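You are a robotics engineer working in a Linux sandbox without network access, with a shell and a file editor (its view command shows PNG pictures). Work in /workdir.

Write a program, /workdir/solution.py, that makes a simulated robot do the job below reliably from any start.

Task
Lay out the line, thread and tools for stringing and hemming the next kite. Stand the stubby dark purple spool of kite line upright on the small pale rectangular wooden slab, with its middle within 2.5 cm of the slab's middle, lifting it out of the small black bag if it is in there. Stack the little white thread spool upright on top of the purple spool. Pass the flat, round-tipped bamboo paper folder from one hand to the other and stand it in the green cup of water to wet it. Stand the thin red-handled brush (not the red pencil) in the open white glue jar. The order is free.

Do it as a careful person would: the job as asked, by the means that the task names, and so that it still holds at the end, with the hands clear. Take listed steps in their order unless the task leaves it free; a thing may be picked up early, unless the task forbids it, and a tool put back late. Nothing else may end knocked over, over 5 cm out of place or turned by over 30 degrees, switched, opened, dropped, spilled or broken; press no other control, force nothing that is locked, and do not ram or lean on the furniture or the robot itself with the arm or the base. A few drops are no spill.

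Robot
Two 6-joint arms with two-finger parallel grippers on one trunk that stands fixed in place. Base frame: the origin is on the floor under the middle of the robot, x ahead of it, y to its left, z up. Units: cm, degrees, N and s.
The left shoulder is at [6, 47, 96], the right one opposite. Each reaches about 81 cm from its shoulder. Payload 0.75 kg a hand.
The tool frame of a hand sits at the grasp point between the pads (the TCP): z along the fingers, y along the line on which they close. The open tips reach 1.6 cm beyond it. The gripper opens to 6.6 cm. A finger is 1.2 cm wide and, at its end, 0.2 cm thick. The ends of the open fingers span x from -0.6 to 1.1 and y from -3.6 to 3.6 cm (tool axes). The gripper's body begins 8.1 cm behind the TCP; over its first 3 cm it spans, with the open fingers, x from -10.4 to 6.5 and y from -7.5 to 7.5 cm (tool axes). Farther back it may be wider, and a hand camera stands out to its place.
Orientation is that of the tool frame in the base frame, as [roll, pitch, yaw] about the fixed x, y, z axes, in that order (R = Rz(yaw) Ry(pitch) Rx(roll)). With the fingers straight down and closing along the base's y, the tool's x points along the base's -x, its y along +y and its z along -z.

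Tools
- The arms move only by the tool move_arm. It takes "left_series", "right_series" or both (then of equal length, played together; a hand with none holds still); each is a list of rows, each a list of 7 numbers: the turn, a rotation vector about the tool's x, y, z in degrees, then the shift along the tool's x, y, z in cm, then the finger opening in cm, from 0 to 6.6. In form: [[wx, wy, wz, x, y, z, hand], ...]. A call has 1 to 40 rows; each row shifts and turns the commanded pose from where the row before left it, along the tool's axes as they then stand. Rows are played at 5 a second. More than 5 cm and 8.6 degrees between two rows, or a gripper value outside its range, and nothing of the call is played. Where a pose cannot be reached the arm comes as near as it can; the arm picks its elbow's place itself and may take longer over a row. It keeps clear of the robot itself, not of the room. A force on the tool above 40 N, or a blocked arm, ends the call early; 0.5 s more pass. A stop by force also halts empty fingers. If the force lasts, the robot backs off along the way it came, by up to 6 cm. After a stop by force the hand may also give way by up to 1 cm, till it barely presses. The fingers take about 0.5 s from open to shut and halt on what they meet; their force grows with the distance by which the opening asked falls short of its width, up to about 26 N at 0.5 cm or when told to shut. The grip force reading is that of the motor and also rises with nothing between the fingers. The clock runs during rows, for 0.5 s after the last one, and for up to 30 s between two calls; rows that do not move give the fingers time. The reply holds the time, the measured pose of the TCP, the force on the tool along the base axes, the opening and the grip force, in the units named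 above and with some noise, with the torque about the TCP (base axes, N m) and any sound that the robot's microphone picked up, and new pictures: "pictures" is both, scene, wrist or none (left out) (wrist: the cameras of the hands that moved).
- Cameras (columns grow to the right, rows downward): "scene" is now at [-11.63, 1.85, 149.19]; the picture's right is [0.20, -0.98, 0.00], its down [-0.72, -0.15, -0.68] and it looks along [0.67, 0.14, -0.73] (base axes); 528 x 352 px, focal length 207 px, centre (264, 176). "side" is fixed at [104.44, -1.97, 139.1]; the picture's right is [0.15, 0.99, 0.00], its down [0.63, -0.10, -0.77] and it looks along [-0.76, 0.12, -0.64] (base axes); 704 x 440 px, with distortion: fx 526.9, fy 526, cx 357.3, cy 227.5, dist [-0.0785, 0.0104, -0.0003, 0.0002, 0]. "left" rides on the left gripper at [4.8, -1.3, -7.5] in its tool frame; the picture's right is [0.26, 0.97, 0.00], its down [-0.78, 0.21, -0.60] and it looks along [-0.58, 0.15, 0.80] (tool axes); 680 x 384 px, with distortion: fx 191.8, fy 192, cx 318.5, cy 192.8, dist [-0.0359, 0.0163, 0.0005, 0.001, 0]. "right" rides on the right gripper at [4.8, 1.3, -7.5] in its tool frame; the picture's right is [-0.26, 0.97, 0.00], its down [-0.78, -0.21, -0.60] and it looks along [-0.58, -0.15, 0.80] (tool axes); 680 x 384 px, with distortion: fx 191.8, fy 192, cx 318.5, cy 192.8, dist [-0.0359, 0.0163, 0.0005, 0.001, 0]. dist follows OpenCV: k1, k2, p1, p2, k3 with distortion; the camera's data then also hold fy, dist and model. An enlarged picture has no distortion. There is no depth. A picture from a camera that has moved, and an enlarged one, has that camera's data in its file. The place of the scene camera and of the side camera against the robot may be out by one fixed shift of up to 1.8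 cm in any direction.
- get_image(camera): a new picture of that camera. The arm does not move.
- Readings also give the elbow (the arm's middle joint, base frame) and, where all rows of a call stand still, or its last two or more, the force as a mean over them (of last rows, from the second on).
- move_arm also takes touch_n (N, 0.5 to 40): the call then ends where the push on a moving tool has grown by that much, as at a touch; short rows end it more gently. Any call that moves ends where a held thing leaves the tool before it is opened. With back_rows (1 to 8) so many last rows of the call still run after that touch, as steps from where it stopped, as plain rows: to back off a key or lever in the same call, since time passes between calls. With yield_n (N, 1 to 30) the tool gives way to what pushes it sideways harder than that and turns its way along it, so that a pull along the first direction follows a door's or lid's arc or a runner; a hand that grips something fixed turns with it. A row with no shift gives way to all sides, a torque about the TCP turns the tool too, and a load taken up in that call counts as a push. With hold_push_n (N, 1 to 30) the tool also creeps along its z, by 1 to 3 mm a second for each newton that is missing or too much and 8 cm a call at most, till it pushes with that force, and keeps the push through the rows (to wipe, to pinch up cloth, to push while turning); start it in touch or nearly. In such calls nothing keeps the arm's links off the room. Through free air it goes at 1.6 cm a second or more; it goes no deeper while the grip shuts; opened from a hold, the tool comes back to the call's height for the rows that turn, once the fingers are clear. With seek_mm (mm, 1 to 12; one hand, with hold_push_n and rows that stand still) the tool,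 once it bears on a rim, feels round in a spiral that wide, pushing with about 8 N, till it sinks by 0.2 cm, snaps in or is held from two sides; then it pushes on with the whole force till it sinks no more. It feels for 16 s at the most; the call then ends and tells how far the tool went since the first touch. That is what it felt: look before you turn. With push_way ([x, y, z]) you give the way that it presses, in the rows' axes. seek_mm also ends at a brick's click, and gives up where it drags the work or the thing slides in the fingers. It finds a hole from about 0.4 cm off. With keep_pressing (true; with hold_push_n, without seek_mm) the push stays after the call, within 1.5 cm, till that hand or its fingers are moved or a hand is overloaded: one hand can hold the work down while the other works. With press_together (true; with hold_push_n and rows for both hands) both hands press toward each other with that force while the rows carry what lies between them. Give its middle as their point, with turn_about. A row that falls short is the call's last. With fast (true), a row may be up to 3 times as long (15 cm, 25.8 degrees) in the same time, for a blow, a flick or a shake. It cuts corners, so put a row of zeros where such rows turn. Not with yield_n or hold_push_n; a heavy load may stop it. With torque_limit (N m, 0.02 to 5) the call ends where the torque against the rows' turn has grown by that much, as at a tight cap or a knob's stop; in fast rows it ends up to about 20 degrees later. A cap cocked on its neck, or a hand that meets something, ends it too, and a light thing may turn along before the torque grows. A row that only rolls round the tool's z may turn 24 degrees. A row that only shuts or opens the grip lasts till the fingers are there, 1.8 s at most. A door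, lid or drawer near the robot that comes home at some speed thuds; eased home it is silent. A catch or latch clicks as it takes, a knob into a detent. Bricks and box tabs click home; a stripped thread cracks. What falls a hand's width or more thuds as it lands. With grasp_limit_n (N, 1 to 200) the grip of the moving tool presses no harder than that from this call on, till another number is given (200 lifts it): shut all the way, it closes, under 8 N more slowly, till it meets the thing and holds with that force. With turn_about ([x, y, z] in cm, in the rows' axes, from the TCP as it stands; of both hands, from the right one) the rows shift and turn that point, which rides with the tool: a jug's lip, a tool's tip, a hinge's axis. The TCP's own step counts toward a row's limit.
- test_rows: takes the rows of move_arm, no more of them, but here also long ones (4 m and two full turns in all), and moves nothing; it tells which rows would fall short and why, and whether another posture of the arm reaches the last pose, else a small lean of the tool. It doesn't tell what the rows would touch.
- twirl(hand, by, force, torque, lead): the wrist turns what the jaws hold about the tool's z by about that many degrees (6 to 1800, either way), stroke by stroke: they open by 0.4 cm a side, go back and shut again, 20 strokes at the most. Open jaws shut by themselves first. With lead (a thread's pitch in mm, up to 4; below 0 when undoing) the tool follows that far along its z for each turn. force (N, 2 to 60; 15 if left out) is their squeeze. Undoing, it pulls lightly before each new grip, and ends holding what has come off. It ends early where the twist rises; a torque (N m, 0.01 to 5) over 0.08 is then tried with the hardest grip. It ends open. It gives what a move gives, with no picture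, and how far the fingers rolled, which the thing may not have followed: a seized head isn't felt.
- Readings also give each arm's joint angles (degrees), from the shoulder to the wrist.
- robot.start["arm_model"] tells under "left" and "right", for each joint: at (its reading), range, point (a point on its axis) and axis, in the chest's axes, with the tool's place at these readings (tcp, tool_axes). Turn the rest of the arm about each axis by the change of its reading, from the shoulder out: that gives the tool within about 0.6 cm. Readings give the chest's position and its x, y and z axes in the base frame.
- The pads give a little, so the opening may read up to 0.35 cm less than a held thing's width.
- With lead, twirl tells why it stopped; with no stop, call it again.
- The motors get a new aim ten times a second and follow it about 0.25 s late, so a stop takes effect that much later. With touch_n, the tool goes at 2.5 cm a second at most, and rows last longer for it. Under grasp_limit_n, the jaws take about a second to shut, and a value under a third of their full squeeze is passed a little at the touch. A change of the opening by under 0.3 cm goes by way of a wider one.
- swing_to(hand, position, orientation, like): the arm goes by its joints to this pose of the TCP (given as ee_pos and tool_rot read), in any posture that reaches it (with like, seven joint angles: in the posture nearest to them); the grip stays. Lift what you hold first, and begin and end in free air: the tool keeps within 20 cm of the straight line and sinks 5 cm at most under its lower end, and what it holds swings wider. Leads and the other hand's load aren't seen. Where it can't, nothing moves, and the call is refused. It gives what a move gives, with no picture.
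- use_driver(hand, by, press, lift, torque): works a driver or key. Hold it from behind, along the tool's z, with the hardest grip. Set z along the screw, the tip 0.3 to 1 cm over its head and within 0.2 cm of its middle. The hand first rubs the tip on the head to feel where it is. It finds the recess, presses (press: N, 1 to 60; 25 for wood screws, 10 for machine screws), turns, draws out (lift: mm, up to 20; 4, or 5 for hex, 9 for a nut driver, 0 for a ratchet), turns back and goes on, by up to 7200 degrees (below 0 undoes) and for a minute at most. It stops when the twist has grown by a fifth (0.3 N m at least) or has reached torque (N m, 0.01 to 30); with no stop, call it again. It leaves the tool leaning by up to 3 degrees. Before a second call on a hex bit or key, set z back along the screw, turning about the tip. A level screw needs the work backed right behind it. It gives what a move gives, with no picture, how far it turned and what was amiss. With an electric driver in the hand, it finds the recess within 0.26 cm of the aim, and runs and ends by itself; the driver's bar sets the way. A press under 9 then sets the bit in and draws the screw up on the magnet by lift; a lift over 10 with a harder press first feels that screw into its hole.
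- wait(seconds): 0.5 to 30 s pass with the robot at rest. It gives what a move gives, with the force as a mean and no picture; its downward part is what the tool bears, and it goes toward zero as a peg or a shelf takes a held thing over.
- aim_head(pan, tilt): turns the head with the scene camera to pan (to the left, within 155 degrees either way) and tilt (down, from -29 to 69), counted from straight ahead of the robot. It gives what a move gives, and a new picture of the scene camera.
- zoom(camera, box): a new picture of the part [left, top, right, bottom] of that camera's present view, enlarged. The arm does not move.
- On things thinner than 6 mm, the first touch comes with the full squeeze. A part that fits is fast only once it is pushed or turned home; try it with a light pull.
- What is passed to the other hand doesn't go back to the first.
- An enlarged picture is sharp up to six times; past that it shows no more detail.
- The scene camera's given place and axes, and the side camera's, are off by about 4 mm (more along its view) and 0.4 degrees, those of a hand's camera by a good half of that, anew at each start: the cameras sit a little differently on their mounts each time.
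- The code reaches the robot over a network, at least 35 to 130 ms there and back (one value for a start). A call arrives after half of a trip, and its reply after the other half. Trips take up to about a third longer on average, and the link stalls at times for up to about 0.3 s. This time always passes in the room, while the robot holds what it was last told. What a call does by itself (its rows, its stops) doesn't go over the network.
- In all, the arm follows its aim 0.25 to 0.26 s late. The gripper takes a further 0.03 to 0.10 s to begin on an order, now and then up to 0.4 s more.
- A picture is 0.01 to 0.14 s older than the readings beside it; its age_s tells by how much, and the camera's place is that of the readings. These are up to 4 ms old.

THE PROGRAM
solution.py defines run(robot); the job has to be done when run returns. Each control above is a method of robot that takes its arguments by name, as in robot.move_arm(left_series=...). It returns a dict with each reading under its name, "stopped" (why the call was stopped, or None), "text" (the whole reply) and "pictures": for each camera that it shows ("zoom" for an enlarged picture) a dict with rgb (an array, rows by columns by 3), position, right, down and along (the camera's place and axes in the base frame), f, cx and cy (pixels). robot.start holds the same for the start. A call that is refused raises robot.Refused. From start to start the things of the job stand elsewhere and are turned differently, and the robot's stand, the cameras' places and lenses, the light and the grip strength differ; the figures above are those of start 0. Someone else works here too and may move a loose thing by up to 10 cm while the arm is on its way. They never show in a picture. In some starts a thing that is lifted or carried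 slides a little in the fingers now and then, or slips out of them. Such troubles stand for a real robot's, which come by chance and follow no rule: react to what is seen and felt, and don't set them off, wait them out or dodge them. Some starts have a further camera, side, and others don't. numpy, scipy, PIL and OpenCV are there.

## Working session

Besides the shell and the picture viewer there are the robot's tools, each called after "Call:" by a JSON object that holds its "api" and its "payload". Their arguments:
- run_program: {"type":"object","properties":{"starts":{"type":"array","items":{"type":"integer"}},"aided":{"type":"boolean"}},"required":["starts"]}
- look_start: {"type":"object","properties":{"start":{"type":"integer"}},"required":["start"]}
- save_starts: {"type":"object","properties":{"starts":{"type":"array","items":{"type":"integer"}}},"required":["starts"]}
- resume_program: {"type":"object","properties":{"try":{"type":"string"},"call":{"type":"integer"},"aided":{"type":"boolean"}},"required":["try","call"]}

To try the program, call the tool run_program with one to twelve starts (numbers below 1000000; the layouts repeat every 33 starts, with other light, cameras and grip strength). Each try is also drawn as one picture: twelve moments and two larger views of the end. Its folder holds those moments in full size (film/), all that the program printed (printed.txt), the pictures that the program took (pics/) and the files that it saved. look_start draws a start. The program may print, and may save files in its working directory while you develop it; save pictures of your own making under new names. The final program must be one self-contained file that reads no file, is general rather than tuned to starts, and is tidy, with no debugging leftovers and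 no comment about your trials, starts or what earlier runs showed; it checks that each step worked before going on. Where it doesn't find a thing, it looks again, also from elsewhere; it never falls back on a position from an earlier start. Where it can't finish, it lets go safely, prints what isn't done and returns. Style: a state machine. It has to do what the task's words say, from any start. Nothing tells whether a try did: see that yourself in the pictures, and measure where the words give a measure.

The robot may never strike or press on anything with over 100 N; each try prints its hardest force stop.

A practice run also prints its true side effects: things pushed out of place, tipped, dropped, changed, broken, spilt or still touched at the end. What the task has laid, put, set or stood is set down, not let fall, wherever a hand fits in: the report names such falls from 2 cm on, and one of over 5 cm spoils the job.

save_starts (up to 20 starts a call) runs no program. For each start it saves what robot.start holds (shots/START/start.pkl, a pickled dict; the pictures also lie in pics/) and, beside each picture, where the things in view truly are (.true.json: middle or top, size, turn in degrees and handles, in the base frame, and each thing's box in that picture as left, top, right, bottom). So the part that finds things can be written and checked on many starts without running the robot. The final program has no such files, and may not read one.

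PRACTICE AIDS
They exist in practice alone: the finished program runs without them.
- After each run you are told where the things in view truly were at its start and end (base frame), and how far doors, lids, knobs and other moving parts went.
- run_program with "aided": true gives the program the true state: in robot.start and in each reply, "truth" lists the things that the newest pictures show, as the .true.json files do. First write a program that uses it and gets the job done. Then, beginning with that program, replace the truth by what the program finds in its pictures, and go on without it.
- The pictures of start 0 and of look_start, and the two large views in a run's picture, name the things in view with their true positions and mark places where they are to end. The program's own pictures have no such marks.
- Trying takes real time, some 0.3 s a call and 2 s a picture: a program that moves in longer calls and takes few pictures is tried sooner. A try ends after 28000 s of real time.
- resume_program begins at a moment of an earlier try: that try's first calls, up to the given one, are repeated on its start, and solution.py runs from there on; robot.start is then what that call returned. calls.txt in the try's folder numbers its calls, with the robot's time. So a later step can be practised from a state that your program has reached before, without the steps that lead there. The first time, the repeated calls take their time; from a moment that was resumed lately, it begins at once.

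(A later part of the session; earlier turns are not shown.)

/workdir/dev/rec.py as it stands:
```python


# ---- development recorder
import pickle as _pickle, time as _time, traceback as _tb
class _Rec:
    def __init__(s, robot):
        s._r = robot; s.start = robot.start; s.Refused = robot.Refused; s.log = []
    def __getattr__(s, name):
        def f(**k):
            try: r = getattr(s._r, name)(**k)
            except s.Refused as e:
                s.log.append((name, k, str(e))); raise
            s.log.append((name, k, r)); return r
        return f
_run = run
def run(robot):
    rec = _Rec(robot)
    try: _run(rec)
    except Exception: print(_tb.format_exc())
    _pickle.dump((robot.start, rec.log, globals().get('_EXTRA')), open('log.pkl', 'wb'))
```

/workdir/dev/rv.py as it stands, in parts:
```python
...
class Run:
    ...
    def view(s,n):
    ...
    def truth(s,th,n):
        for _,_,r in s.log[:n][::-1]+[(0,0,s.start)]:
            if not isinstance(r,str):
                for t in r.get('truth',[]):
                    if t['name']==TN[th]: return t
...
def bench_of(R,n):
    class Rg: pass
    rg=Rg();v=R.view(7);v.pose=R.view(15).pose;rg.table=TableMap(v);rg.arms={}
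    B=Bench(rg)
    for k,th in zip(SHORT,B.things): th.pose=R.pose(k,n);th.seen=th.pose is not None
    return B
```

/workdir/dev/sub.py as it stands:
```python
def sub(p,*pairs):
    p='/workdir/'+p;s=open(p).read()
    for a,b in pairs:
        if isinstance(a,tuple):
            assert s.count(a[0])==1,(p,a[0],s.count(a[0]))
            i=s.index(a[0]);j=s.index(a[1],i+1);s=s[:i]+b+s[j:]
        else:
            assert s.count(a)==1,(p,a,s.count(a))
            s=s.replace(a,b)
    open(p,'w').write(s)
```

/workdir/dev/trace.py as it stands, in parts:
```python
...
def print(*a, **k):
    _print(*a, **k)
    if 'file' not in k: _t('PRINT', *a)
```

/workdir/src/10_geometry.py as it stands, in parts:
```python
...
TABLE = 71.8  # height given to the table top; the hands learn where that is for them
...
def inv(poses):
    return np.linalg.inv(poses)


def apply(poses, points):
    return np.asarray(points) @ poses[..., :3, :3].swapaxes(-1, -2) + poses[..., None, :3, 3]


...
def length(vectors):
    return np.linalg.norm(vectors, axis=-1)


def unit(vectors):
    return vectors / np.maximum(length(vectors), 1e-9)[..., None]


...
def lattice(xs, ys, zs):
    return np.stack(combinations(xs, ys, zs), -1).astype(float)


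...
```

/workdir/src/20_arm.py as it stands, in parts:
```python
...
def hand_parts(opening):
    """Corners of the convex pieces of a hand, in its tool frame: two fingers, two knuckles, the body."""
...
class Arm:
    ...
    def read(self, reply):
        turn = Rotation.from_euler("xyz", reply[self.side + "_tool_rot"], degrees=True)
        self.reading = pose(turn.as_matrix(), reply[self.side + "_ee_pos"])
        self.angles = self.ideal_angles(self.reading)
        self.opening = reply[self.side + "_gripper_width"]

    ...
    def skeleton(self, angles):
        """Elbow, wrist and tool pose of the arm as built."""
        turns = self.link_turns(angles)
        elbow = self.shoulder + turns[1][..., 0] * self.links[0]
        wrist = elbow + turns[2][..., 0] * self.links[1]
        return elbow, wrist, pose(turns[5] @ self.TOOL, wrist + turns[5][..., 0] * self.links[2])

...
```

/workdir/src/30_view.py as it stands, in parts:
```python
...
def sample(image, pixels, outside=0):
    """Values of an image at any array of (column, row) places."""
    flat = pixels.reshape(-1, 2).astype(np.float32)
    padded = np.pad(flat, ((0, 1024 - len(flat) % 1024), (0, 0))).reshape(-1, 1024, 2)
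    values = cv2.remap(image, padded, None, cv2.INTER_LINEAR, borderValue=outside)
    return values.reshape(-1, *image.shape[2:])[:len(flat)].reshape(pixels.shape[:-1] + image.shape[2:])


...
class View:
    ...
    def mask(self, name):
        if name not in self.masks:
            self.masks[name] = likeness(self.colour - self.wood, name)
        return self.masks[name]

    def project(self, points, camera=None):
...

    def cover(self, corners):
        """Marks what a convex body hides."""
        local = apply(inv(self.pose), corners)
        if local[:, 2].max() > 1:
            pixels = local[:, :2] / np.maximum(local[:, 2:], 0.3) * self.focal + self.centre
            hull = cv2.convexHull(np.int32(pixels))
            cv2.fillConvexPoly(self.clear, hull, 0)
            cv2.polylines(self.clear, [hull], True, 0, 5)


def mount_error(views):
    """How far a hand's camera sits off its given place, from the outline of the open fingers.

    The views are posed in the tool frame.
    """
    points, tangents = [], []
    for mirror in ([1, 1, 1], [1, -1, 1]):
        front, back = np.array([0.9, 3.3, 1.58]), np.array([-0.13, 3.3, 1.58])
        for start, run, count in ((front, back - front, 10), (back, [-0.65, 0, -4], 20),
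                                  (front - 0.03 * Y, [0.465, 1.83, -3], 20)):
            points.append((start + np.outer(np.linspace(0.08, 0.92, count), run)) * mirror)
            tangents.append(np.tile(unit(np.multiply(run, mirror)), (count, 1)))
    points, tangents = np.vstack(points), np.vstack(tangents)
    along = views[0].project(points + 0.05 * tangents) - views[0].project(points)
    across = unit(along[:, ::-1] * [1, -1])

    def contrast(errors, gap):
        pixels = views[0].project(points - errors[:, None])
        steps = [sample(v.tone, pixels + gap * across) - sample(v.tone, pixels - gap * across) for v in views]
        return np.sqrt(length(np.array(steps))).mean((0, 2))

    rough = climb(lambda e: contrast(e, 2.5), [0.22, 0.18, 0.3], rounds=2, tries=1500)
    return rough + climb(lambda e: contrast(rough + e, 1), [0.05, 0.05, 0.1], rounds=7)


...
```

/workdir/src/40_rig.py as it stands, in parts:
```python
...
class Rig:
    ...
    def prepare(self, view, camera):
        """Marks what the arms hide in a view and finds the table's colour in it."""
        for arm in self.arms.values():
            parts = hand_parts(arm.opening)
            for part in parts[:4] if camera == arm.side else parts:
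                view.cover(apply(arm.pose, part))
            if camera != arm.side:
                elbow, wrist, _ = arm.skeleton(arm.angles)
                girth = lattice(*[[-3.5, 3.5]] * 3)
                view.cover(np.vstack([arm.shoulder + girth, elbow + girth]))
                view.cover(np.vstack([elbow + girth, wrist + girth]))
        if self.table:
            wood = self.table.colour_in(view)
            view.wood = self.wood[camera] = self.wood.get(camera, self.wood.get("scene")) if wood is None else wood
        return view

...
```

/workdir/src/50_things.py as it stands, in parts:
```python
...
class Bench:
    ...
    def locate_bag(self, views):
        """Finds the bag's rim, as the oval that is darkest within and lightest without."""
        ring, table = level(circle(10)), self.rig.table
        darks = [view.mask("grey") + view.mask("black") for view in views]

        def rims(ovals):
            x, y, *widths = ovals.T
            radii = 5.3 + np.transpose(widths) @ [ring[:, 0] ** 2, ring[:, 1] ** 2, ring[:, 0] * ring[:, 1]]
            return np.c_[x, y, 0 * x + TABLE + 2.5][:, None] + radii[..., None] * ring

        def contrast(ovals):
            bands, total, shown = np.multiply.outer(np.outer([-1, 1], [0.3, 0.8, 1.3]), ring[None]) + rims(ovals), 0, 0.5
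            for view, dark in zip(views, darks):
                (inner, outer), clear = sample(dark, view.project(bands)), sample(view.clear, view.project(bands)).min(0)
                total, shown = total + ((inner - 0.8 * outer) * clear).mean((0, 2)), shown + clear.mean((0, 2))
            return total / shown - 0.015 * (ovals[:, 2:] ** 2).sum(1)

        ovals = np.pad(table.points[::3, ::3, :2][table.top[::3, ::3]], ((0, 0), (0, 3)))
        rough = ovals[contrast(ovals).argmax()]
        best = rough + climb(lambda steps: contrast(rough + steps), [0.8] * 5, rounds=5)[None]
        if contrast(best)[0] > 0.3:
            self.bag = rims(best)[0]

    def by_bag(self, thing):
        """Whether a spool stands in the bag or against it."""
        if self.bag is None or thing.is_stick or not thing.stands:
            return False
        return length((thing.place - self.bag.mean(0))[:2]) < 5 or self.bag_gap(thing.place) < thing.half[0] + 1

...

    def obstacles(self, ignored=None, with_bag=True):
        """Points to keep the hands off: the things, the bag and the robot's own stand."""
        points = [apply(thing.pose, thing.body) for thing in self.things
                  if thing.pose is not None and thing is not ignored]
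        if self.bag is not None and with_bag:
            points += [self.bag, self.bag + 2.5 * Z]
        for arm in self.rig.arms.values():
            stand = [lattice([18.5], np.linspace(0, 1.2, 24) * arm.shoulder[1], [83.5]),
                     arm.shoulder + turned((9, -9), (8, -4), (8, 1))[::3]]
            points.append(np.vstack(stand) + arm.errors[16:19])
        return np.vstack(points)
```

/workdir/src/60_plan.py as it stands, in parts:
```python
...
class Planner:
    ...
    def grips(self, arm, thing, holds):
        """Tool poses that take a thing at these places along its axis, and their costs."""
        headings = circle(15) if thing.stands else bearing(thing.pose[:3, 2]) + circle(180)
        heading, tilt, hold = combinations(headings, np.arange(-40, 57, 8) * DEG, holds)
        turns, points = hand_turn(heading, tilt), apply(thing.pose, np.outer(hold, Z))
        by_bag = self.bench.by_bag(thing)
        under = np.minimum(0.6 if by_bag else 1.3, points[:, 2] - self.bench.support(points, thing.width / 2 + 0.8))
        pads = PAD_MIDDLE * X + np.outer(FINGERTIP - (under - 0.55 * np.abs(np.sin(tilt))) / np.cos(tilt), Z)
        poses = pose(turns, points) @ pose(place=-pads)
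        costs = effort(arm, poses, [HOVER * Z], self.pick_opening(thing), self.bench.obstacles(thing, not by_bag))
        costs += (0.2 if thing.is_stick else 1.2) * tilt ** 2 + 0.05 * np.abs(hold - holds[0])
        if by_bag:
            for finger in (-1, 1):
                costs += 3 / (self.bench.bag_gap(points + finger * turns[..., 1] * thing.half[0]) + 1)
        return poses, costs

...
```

View /tmp/a.png

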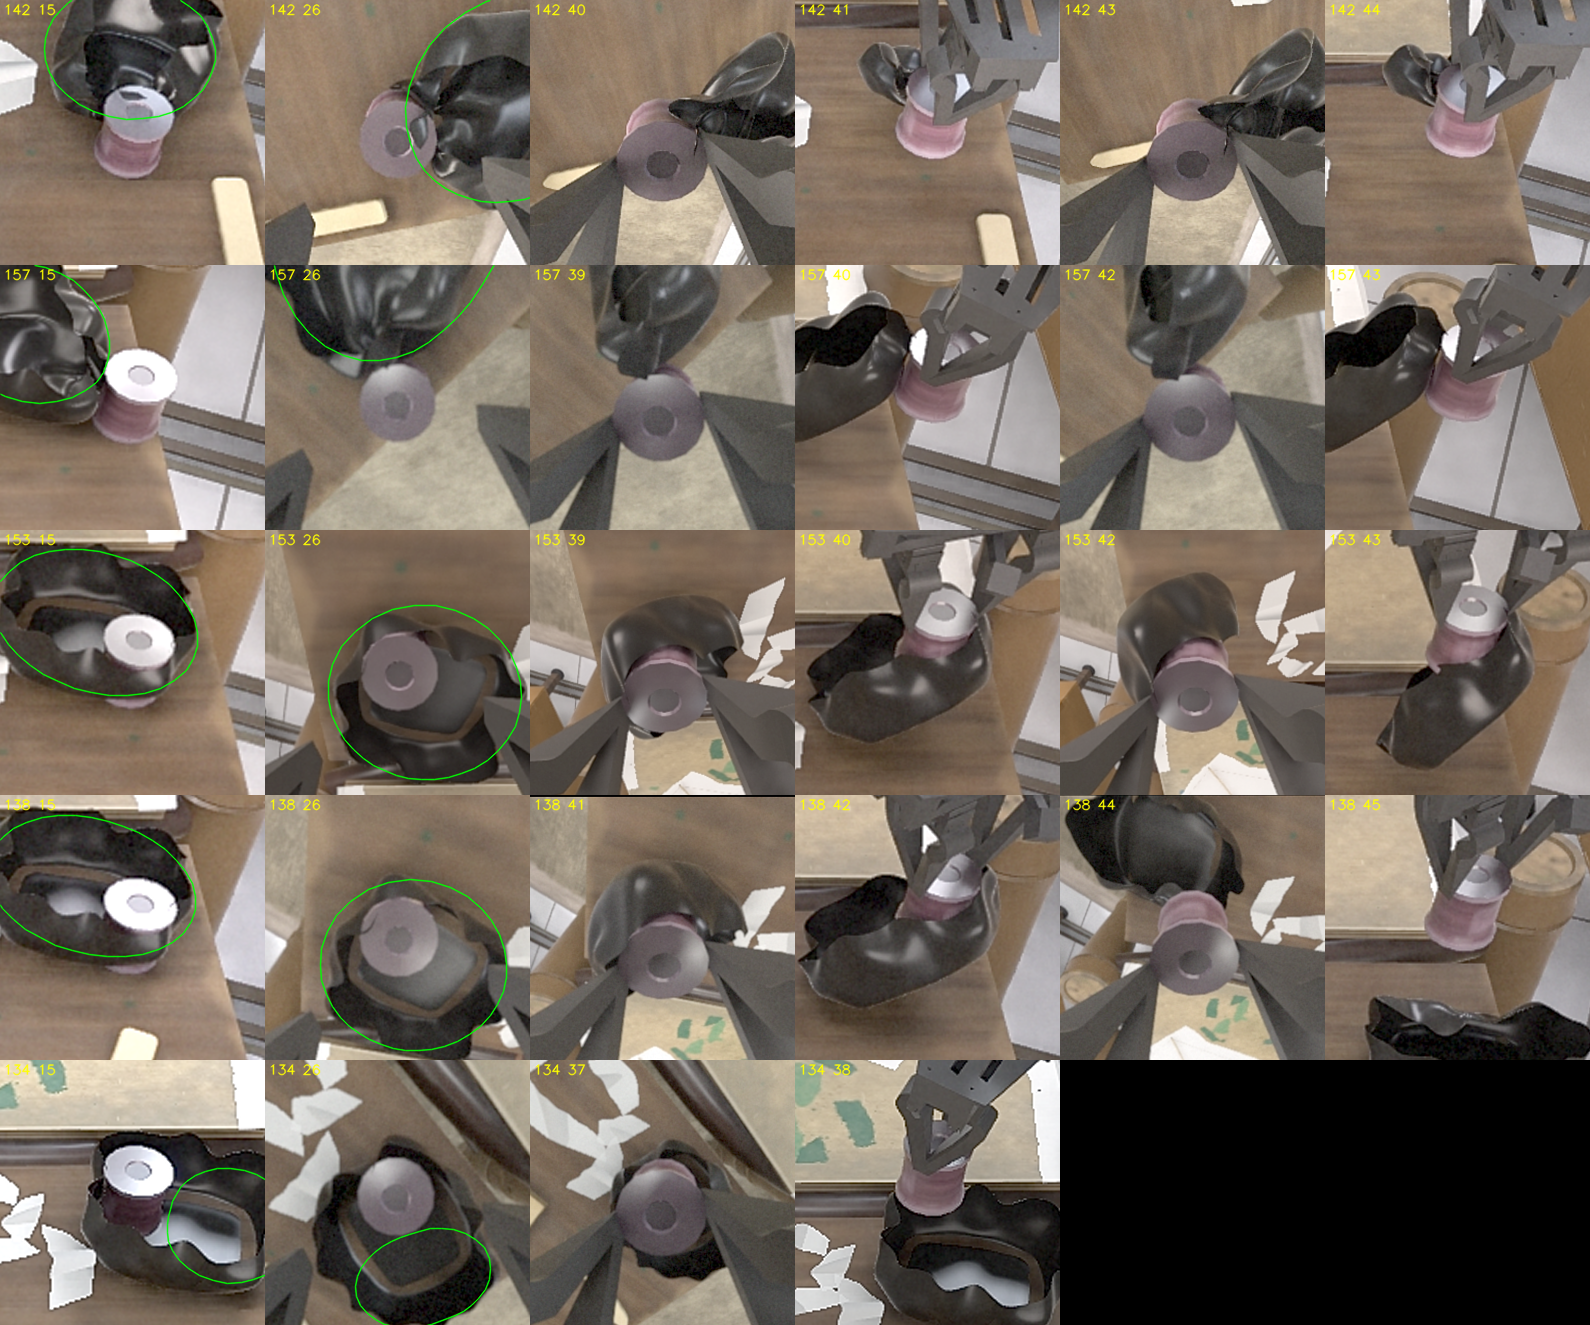

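```bash
cd /workdir && python3 - <<'E'
exec(open('dev/sub.py').read())
sub('src/30_view.py',(("    def cover(self, corners):","def mount_error"),'''    def without(self, bodies):
        """The clear part of the picture, less what these convex bodies hide."""
        clear = self.clear.copy()
        for local in (apply(inv(self.pose), corners) for corners in bodies):
            if local[:, 2].max() > 1:
                pixels = local[:, :2] / np.maximum(local[:, 2:], 0.3) * self.focal + self.centre
                hull = cv2.convexHull(np.int32(pixels))
                cv2.polylines(cv2.fillConvexPoly(clear, hull, 0), [hull], True, 0, 5)
        return clear


'''))
sub('src/40_rig.py',(("            parts = hand_parts(arm.opening)\n","        if self.table:"),'''            parts = [apply(arm.pose, part) for part in hand_parts(arm.opening)]
            (elbow, wrist, _), girth = arm.skeleton(arm.angles), lattice(*[[-3.5, 3.5]] * 3)
            parts += [np.vstack([elbow + girth, end + girth]) for end in (arm.shoulder, wrist)]
            view.clear = view.without(parts[:4] if camera == arm.side else parts)
'''))
sub('src/50_things.py',(("        darks = [view.mask","        ovals = np.pad"),'''        spools = [apply(thing.pose, thing.corners) for thing in (self.purple, self.white) if thing.seen]
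        layers = [np.dstack([view.mask("grey") + view.mask("black"), view.without(spools)]) for view in views]

        def rims(ovals):
            radii = 5.5 + ovals[:, 2:] @ [ring[:, 0] ** 2, ring[:, 1] ** 2, ring[:, 0] * ring[:, 1]]
            return (ovals[:, :2] @ [X, Y] + Z * (TABLE + 2.5))[:, None] + radii[..., None] * ring

        def contrast(ovals):
            bands = rims(ovals) + np.multiply.outer(np.outer([-1, 1], [0.3, 0.8, 1.3]), ring[None])
            seen = np.array([sample(layer, view.project(bands)) for view, layer in zip(views, layers)])
            step, clear = seen[:, 0, ..., 0] - 0.8 * seen[:, 1, ..., 0], seen[..., 1].min(1)
            return ((step * clear).mean((0, 1, 3)) / (clear.mean((0, 1, 3)) + 0.15)
                    - 0.01 * (ovals[:, 2:] ** 4).sum(1))

'''),("[0.8] * 5, rounds=5)[None]","[1.5, 1.5, 0.7, 0.7, 0.7], tries=300)[None]"))
sub('src/50_things.py',(("        return length((thing.place - self.bag.mean(0))","    def obstacles"),'''        return self.bag_gap(thing.place) < thing.half[0] + 1

    def bag_gap(self, points):
        """How far points lie outside the bag's rim; below zero within it."""
        middle, rim = self.bag.mean(0), self.bag
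        normals = unit(np.cross(np.roll(rim, -1, 0) - np.roll(rim, 1, 0), Z))
        return ((points - middle) @ normals.T - ((rim - middle) * normals).sum(1)).max(-1)

'''))
sub('src/60_plan.py',(("            for finger in (-1, 1):","        return poses, costs"),'''            side = 1 if self.bench.bag_gap(thing.place) > -1 else -1
            for finger in (-1, 1):
                costs += 1.5 * np.exp(-0.5 * side * self.bench.bag_gap(points + finger * turns[..., 1] * thing.half[0]))
'''))
E
cat > /tmp/t.py <<'E'
exec(open('/workdir/dev/rv.py').read())
for d in sorted(glob.glob('/workdir/runs/00[789]*')):
    R=Run(d.split('/')[-1]);B=bench_of(R,16);t=time.time();B.locate_bag([R.view(n) for n in (15,10,11)])
    print(R.name[-3:],(B.bag.mean(0)-B.purple.place-R.truth('bag',16)['centre']+R.truth('purple',16)['centre'])[:2],np.ptp(B.bag,axis=0)[:2],'gap %.1f'%B.bag_gap(B.purple.place),'%.1fs'%(time.time()-t))
E
python3 /tmp/t.py
```

```text
100 [-0.10  0.02] [ 12.47  12.44] gap 1.6 0.4s
t99 [ 0.31 -1.56] [ 12.17   9.50] gap -0.4 0.3s
101 [ 0.33 -0.09] [ 11.94  13.04] gap -3.1 0.3s
103 [ 0.10 -0.12] [ 11.51  12.65] gap 2.6 0.3s
106 [ 0.83  1.55] [ 10.64   8.89] gap -0.6 0.2s
109 [-0.04 -0.20] [ 12.02  10.71] gap -0.1 0.3s
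111 [ 0.37 -0.86] [ 11.36  10.36] gap 4.7 0.3s
112 [ 0.42  0.17] [ 12.70  12.87] gap 2.4 0.2s
113 [-0.33  0.07] [ 12.25  12.68] gap 5.8 0.3s
119 [-0.49 -1.21] [ 10.96  10.36] gap -1.9 0.3s
134 [ 0.54 -1.51] [ 12.69   9.69] gap -0.5 0.3s
138 [ 0.84  0.11] [ 11.16  12.69] gap -1.1 0.3s
139 [ 0.87  1.20] [ 11.76   9.94] gap -1.4 0.2s
142 [ 0.18 -0.04] [ 12.24  10.95] gap -0.1 0.3s
150 [-0.07 -0.10] [ 11.48  13.05] gap -2.8 0.3s
153 [ 0.11 -0.20] [ 11.84  12.24] gap -2.4 0.3s
156 [ 0.70 -0.82] [ 12.37   9.87] gap -1.9 0.3s
157 [ 1.23  0.43] [ 11.92  10.00] gap 2.5 0.3s
```

```bash
cd /workdir && python3 - <<'E'
exec(open('dev/sub.py').read())
sub('src/50_things.py',('''            return ((step * clear).mean((0, 1, 3)) / (clear.mean((0, 1, 3)) + 0.15)
                    - 0.01 * (ovals[:, 2:] ** 4).sum(1))
''','''            return (step * clear).mean((0, 1, 3)) - 0.005 * (ovals[:, 2:] ** 4).sum(1)
'''),("radii = 5.5 +","radii = 5.8 +"),("contrast(best)[0] > 0.3","contrast(best)[0] > 0.2"))
E
python3 /tmp/t.py
```

```text
100 [ 0.34  0.04] [ 12.40  12.48] gap 2.0 0.3s
t99 [-0.13 -0.20] [ 13.24  13.09] gap -3.5 0.3s
101 [ 0.23  0.04] [ 12.38  13.46] gap -3.4 0.3s
103 [ 0.26  0.03] [ 11.20  12.51] gap 3.1 0.3s
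106 [ 0.91  1.56] [ 10.80   9.70] gap -1.0 0.3s
109 [-0.01 -0.18] [ 12.42  10.67] gap -0.2 0.3s
111 [ 0.40 -0.93] [ 11.48  10.49] gap 4.9 0.3s
112 [ 0.44  0.11] [ 11.06  13.00] gap 3.4 0.3s
113 [-0.34 -0.16] [ 12.13  13.27] gap 5.9 0.2s
119 [ 0.27  0.15] [ 12.61  13.29] gap -5.1 0.3s
134 [-0.64 -2.07] [ 10.58   9.42] gap 0.9 0.3s
138 [ 0.75  0.07] [ 11.32  12.95] gap -1.4 0.3s
139 [ 0.95  1.28] [ 11.65  10.08] gap -1.3 0.3s
142 [ 0.20 -0.02] [ 11.97  11.02] gap 0.1 0.2s
150 [ 0.09  0.23] [ 11.79  13.45] gap -2.6 0.2s
153 [ 0.36 -0.01] [ 11.91  12.59] gap -2.2 0.3s
156 [ 0.00  0.17] [ 12.99  11.90] gap -3.9 0.3s
157 [ 1.26  1.07] [ 11.87  10.05] gap 3.5 0.3s
```

```bash
cd /workdir; ls; wc -l src/*.py dev/*.py; cat build.sh; cat src/10_geometry.py src/20_arm.py
```

```text
build.sh
dev
pics
runs
shots
solution.py
src
start0
   122 src/10_geometry.py
   147 src/20_arm.py
   271 src/30_view.py
   157 src/40_rig.py
   302 src/50_things.py
   186 src/60_plan.py
   358 src/70_job.py
    28 dev/ds.py
    18 dev/exp_bag.py
    31 dev/exp_data.py
    33 dev/exp_touch.py
    41 dev/kin.py
    35 dev/lib.py
    14 dev/mont.py
    20 dev/rec.py
    75 dev/reg.py
    46 dev/rv.py
    10 dev/show.py
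    18 dev/slide.py
    10 dev/sub.py
    15 dev/summ.py
    15 dev/t1.py
    16 dev/t2.py
    24 dev/t3.py
    16 dev/t4.py
    25 dev/t5.py
    36 dev/t6.py
    21 dev/t7.py
    19 dev/t8.py
    19 dev/tfind.py
    27 dev/tplan.py
    66 dev/trace.py
    28 dev/vis.py
  2249 total
#!/bin/sh
# build.sh [final | experiment file]
cd /workdir
if [ "$1" = final ]; then cat src/*.py > solution.py; else cat src/*.py dev/trace.py $1 dev/rec.py > solution.py; fi
python3 -m py_compile solution.py && rm -rf __pycache__ && wc -l solution.py
"""Lays out the line, thread, paper folder and glue brush for the next kite.

Lengths are in cm and angles in radians, unless a name or a comment says degrees.
Everything is placed in one frame, that of the table as the scene camera sees it. Each hand
finds its own true pose in that frame by matching the wood grain in its camera's pictures.
"""
import itertools
from dataclasses import dataclass
from enum import Enum, auto
from functools import cached_property

import cv2
import numpy as np
from scipy import ndimage
from scipy.spatial import ConvexHull
from scipy.spatial.transform import Rotation

SIDES = ("left", "right")
X, Y, Z = np.eye(3)
DEG = np.pi / 180
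TABLE = 71.8  # height given to the table top; the hands learn where that is for them


# ---------------------------------------------------------------- geometry

def rot(vector):
    """Rotation matrices from rotation vectors."""
    vector = np.array(vector, float)
    flat = Rotation.from_rotvec(vector.reshape(-1, 3)).as_matrix()
    return flat.reshape(vector.shape[:-1] + (3, 3))


def about(axis, angle):
    return rot(np.asarray(angle, float)[..., None] * axis)


def rotvec(matrix):
    return Rotation.from_matrix(matrix).as_rotvec()


def pose(turn=np.eye(3), place=(0, 0, 0)):
    """4 x 4 poses; either part may be a stack."""
    turn, place = np.asarray(turn), np.asarray(place)
    out = np.zeros(np.broadcast_shapes(turn.shape[:-2], place.shape[:-1]) + (4, 4))
    out[..., :3, :3], out[..., :3, 3], out[..., 3, 3] = turn, place, 1
    return out


def inv(poses):
    return np.linalg.inv(poses)


def apply(poses, points):
    return np.asarray(points) @ poses[..., :3, :3].swapaxes(-1, -2) + poses[..., None, :3, 3]


def shifted(poses, by):
    return pose(place=by) @ poses


def difference(a, b):
    """Shift and rotation vector that lead from pose b to pose a."""
    return np.r_[a[:3, 3] - b[:3, 3], rotvec(a[:3, :3] @ b[:3, :3].T)]


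def length(vectors):
    return np.linalg.norm(vectors, axis=-1)


def unit(vectors):
    return vectors / np.maximum(length(vectors), 1e-9)[..., None]


def bearing(vectors):
    return np.arctan2(vectors[..., 1], vectors[..., 0])


def level(angle):
    """Horizontal unit vectors at these bearings."""
    angle = np.asarray(angle, float)
    return np.stack([np.cos(angle), np.sin(angle), np.zeros_like(angle)], -1)


def combinations(*choices):
    """One flat array for each list of choices; together they run through all combinations."""
    return [a.ravel() for a in np.meshgrid(*choices, indexing="ij")]


def lattice(xs, ys, zs):
    return np.stack(combinations(xs, ys, zs), -1).astype(float)


def circle(step):
    """Angles all round, this many degrees apart."""
    return np.arange(0, 360, step) * DEG


def filled(corners, spacing=1.5):
    """Points about this far apart throughout a convex body, its edges included."""
    corners = corners[::len(corners) // 40 + 1]
    a, b = np.triu_indices(len(corners))
    points = np.linspace(corners[a], corners[b], 24).reshape(-1, 3)
    points = points[np.argsort(-length(points - corners.mean(0)))]
    return points[np.unique(np.floor(points / spacing), axis=0, return_index=True)[1]]


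def hand_turn(heading, tilt):
    """Tool axes with level jaws and the fingers tilted from straight down toward the heading."""
    return about(Z, heading) @ about(Y, -np.asarray(tilt)) @ np.diag([-1.0, 1.0, -1.0])


def climb(score, spread, rounds=6, tries=160):
    """Maximises a vectorised score near zero by a random search that narrows."""
    dice = np.random.default_rng(0)
    best, spread = np.zeros(len(spread)), np.array(spread, float)
    for _ in range(rounds):
        trial = best + dice.normal(size=(tries, len(best))) * spread
        trial[0] = best
        best, spread = trial[np.argmax(score(trial))], spread * 0.55
    return best


# ---------------------------------------------------------------- arms

OPEN = 6.6
FINGERTIP = 1.6  # how far the tips reach beyond the TCP
PAD_MIDDLE = 0.3  # tool x of the pads' middle line


def hand_parts(opening):
    """Corners of the convex pieces of a hand, in its tool frame: two fingers, two knuckles, the body."""
    wedge = np.array([[-0.15, 0, 1.6], [0.9, 0, 1.6], [-0.15, 0.1, 1.6], [0.9, 0.1, 1.6],
                      [-1.25, 0, -5.2], [2.0, 0, -5.2], [-0.9, 2.8, -3], [1.6, 2.8, -3]])
    knuckle = np.vstack([lattice([-1, 1.9], [1.6, 4], [-3.1]), lattice([-1.4, 2.2], [0, 4.6], [-4.8, -7])])
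    fingers = [(part + [0, opening / 2, 0]) * [1, sign, 1] for part in (wedge, knuckle) for sign in (-1, 1)]
    return fingers + [lattice([-3.5, 3.5], [-7.5, 7.5], [-7.5, -11]),
                      lattice([-10.4, 6.5], [-3.2, 3.2], [-7.5, -13]),
                      lattice([-3.5, 3.5], [-3.5, 3.5], [-11, -23])]


class Arm:
    """Kinematics of one arm, with what has been learnt of its errors and its friction.

    The angles are waist, shoulder, elbow, forearm roll, wrist pitch and wrist roll; all are
    zero with the arm stretched level along x.
    """

    AXES = (Z, Y, Y, X, Y, X)
    TOOL = about(Y, 90 * DEG)
    # Joint offsets, sag of four joints, tool shift and turn, table shift, turn and scale.
    ERROR_SPREAD = np.r_[np.array([0.8, 0.6, 0.7, 2.2, 1.5, 3, 0.6, 0.3, 0.3, 0.4]) * DEG,
                         [0.1] * 3, [0.3 * DEG] * 3, [1.5] * 3, [0.4 * DEG] * 3, 0.007]
    DRIFT = np.r_[[0.06 * DEG] * 6, [0] * 17]
    PICTURE_SPREAD = np.r_[[0.03] * 3, [0.12 * DEG] * 3]

    def __init__(self, start, side):
        self.side = side
        model, joints = start["arm_model"][side], [0, 1, 3, 4, 5, 6]
        chest = pose(np.array(start["chest axes"]).T, start["chest position"])
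        chain = apply(chest, [model["point"][i] for i in (1, 3, 5)] + [model["tcp"]])
        self.shoulder, self.links = chain[0], length(np.diff(chain, axis=0))
        self.errors = np.zeros(len(self.ERROR_SPREAD))
        self.doubt = np.diag(self.ERROR_SPREAD ** 2)
        # How far the command leads each joint while that turns backward and forward.
        self.lead = np.array([[-0.2, -1.85, -0.6, -0.25, -0.35, -0.25], [0.2, -0.25, 0.25, 0.25, 0.3, 0.25]]) * DEG
        self.read(start)
        self.command, self.aim_known, self.jaws = self.angles, False, OPEN
        self.camera = inv(self.reading) @ camera_pose(start["pictures"][side])

        axes = np.array(model["axis"])[joints] @ chest[:3, :3].T
        sense = np.sign([a @ t @ b for a, t, b in zip(axes, self.link_turns(self.angles), self.AXES)])
        travel = (np.array(model["range"]) - np.array(model["at"])[:, None])[joints] * DEG
        self.limits = np.sort(self.angles[:, None] + sense[:, None] * travel).T
        self.limits[0, [2, 4]] = 10 * DEG, 15 * DEG  # off the straight elbow and wrist
        self.limits[:, 3] = -130 * DEG, 130 * DEG

    def read(self, reply):
        turn = Rotation.from_euler("xyz", reply[self.side + "_tool_rot"], degrees=True)
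        self.reading = pose(turn.as_matrix(), reply[self.side + "_ee_pos"])
        self.angles = self.ideal_angles(self.reading)
        self.opening = reply[self.side + "_gripper_width"]

    def link_turns(self, angles):
        turns = [about(axis, angles[..., i]) for i, axis in enumerate(self.AXES)]
        return list(itertools.accumulate(turns, np.matmul))

    def skeleton(self, angles):
        """Elbow, wrist and tool pose of the arm as built."""
        turns = self.link_turns(angles)
        elbow = self.shoulder + turns[1][..., 0] * self.links[0]
        wrist = elbow + turns[2][..., 0] * self.links[1]
        return elbow, wrist, pose(turns[5] @ self.TOOL, wrist + turns[5][..., 0] * self.links[2])

    def ideal_angles(self, poses):
        upper, fore, hand = self.links
        reach = poses[..., :3, 3] - hand * poses[..., :3, 2] - self.shoulder
        elbow = np.arccos(np.clip((length(reach) ** 2 - upper ** 2 - fore ** 2) / (2 * upper * fore), -1, 1))
        shoulder = (-np.arctan2(reach[..., 2], length(reach[..., :2]))
                    - np.arctan2(fore * np.sin(elbow), upper + fore * np.cos(elbow)))
        forearm = about(Z, bearing(reach)) @ about(Y, shoulder + elbow)
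        m = forearm.swapaxes(-1, -2) @ poses[..., :3, :3] @ self.TOOL.T
        return np.stack([bearing(reach), shoulder, elbow, np.arctan2(m[..., 1, 0], -m[..., 2, 0]),
                         np.arccos(np.clip(m[..., 0, 0], -1, 1)), np.arctan2(m[..., 0, 1], m[..., 0, 2])], -1)

    @staticmethod
    def joint_errors(angles, errors):
        _, shoulder, elbow, roll, pitch, _ = np.moveaxis(angles, -1, 0)
        fore, zero = shoulder + elbow, np.zeros_like(roll)
        load = np.stack([zero, (np.cos(shoulder) + np.cos(fore)) * 0.7, np.cos(fore),
                         np.cos(fore) * np.sin(roll) * np.sin(pitch),
                         np.cos(fore) * np.cos(roll) * np.cos(pitch) - np.sin(fore) * np.sin(pitch), zero], -1)
        return errors[:6] + load * np.r_[0, errors[6:10], 0]

    def true_pose(self, angles, errors=None):
        """Where the tool really is when the joints read these angles."""
        e = self.errors if errors is None else errors
        tool = self.skeleton(angles + self.joint_errors(angles, e))[2] @ pose(rot(e[13:16]), e[10:13])
        tool[..., :3, 3] = (tool[..., :3, 3] - self.shoulder) * (1 + e[22])
        return pose(rot(e[19:22]), self.shoulder + e[16:19]) @ tool

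    def angles_for(self, poses):
        """What the joints must read for the tool to really be at these poses."""
        e = self.errors
        tool = inv(pose(rot(e[19:22]), self.shoulder + e[16:19])) @ poses
        tool[..., :3, 3] = tool[..., :3, 3] / (1 + e[22]) + self.shoulder
        angles = self.ideal_angles(tool @ inv(pose(rot(e[13:16]), e[10:13])))
        return angles - self.joint_errors(angles - e[:6], e)

    @property
    def pose(self):
        return self.true_pose(self.angles)

    def slack(self, poses):
        """Degrees left to the nearest joint limit; below zero where a pose is out of reach."""
        angles = self.angles_for(poses)
        return np.minimum(angles - self.limits[0], self.limits[1] - angles).min(-1) / DEG

    def learn(self, camera, covariance):
        """Kalman update of the errors from a measured pose of the hand's camera; odd ones count less."""
        def predict(errors):
            return self.true_pose(self.angles, errors) @ self.camera

        expected = predict(self.errors)
        slope = np.array([difference(predict(self.errors + step), expected)
                          for step in np.eye(len(self.errors)) * 1e-4]).T / 1e-4
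        doubt = self.doubt + np.diag(self.DRIFT ** 2)
        noise = covariance + np.diag(self.PICTURE_SPREAD ** 2)
        surprise, spread = difference(camera, expected), slope @ doubt @ slope.T + noise
        oddness = max(1, surprise @ inv(spread) @ surprise / 15)
        gain = doubt @ slope.T @ inv(spread + (oddness ** 2 - 1) * covariance)
        self.errors = self.errors + gain @ surprise
        self.doubt = doubt - gain @ slope @ doubt

    def commands_along(self, angles):
        """Joint commands that lead the wanted angles by as much as friction holds them back."""
        lead, commands = self.command - self.angles, []
        for before, after in zip([self.angles, *angles], angles):
            lead = np.clip(lead + 10 * (after - before), *self.lead)
            commands.append(after + lead)
        return np.array(commands)

    def learn_friction(self, wanted, moved):
        """Adapts the leads of the joints that were still being dragged when a move ended."""
        for way, sign in enumerate((-1, 1)):
            dragged = np.isclose(self.command - wanted, self.lead[way]) & (moved * sign > 0.1 * DEG)
            self.lead[way] += dragged * np.clip(0.5 * (wanted - self.angles), -0.25 * DEG, 0.25 * DEG)
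        self.lead = np.sort(np.clip(self.lead, -2.5 * DEG, 1.5 * DEG), axis=0)
```

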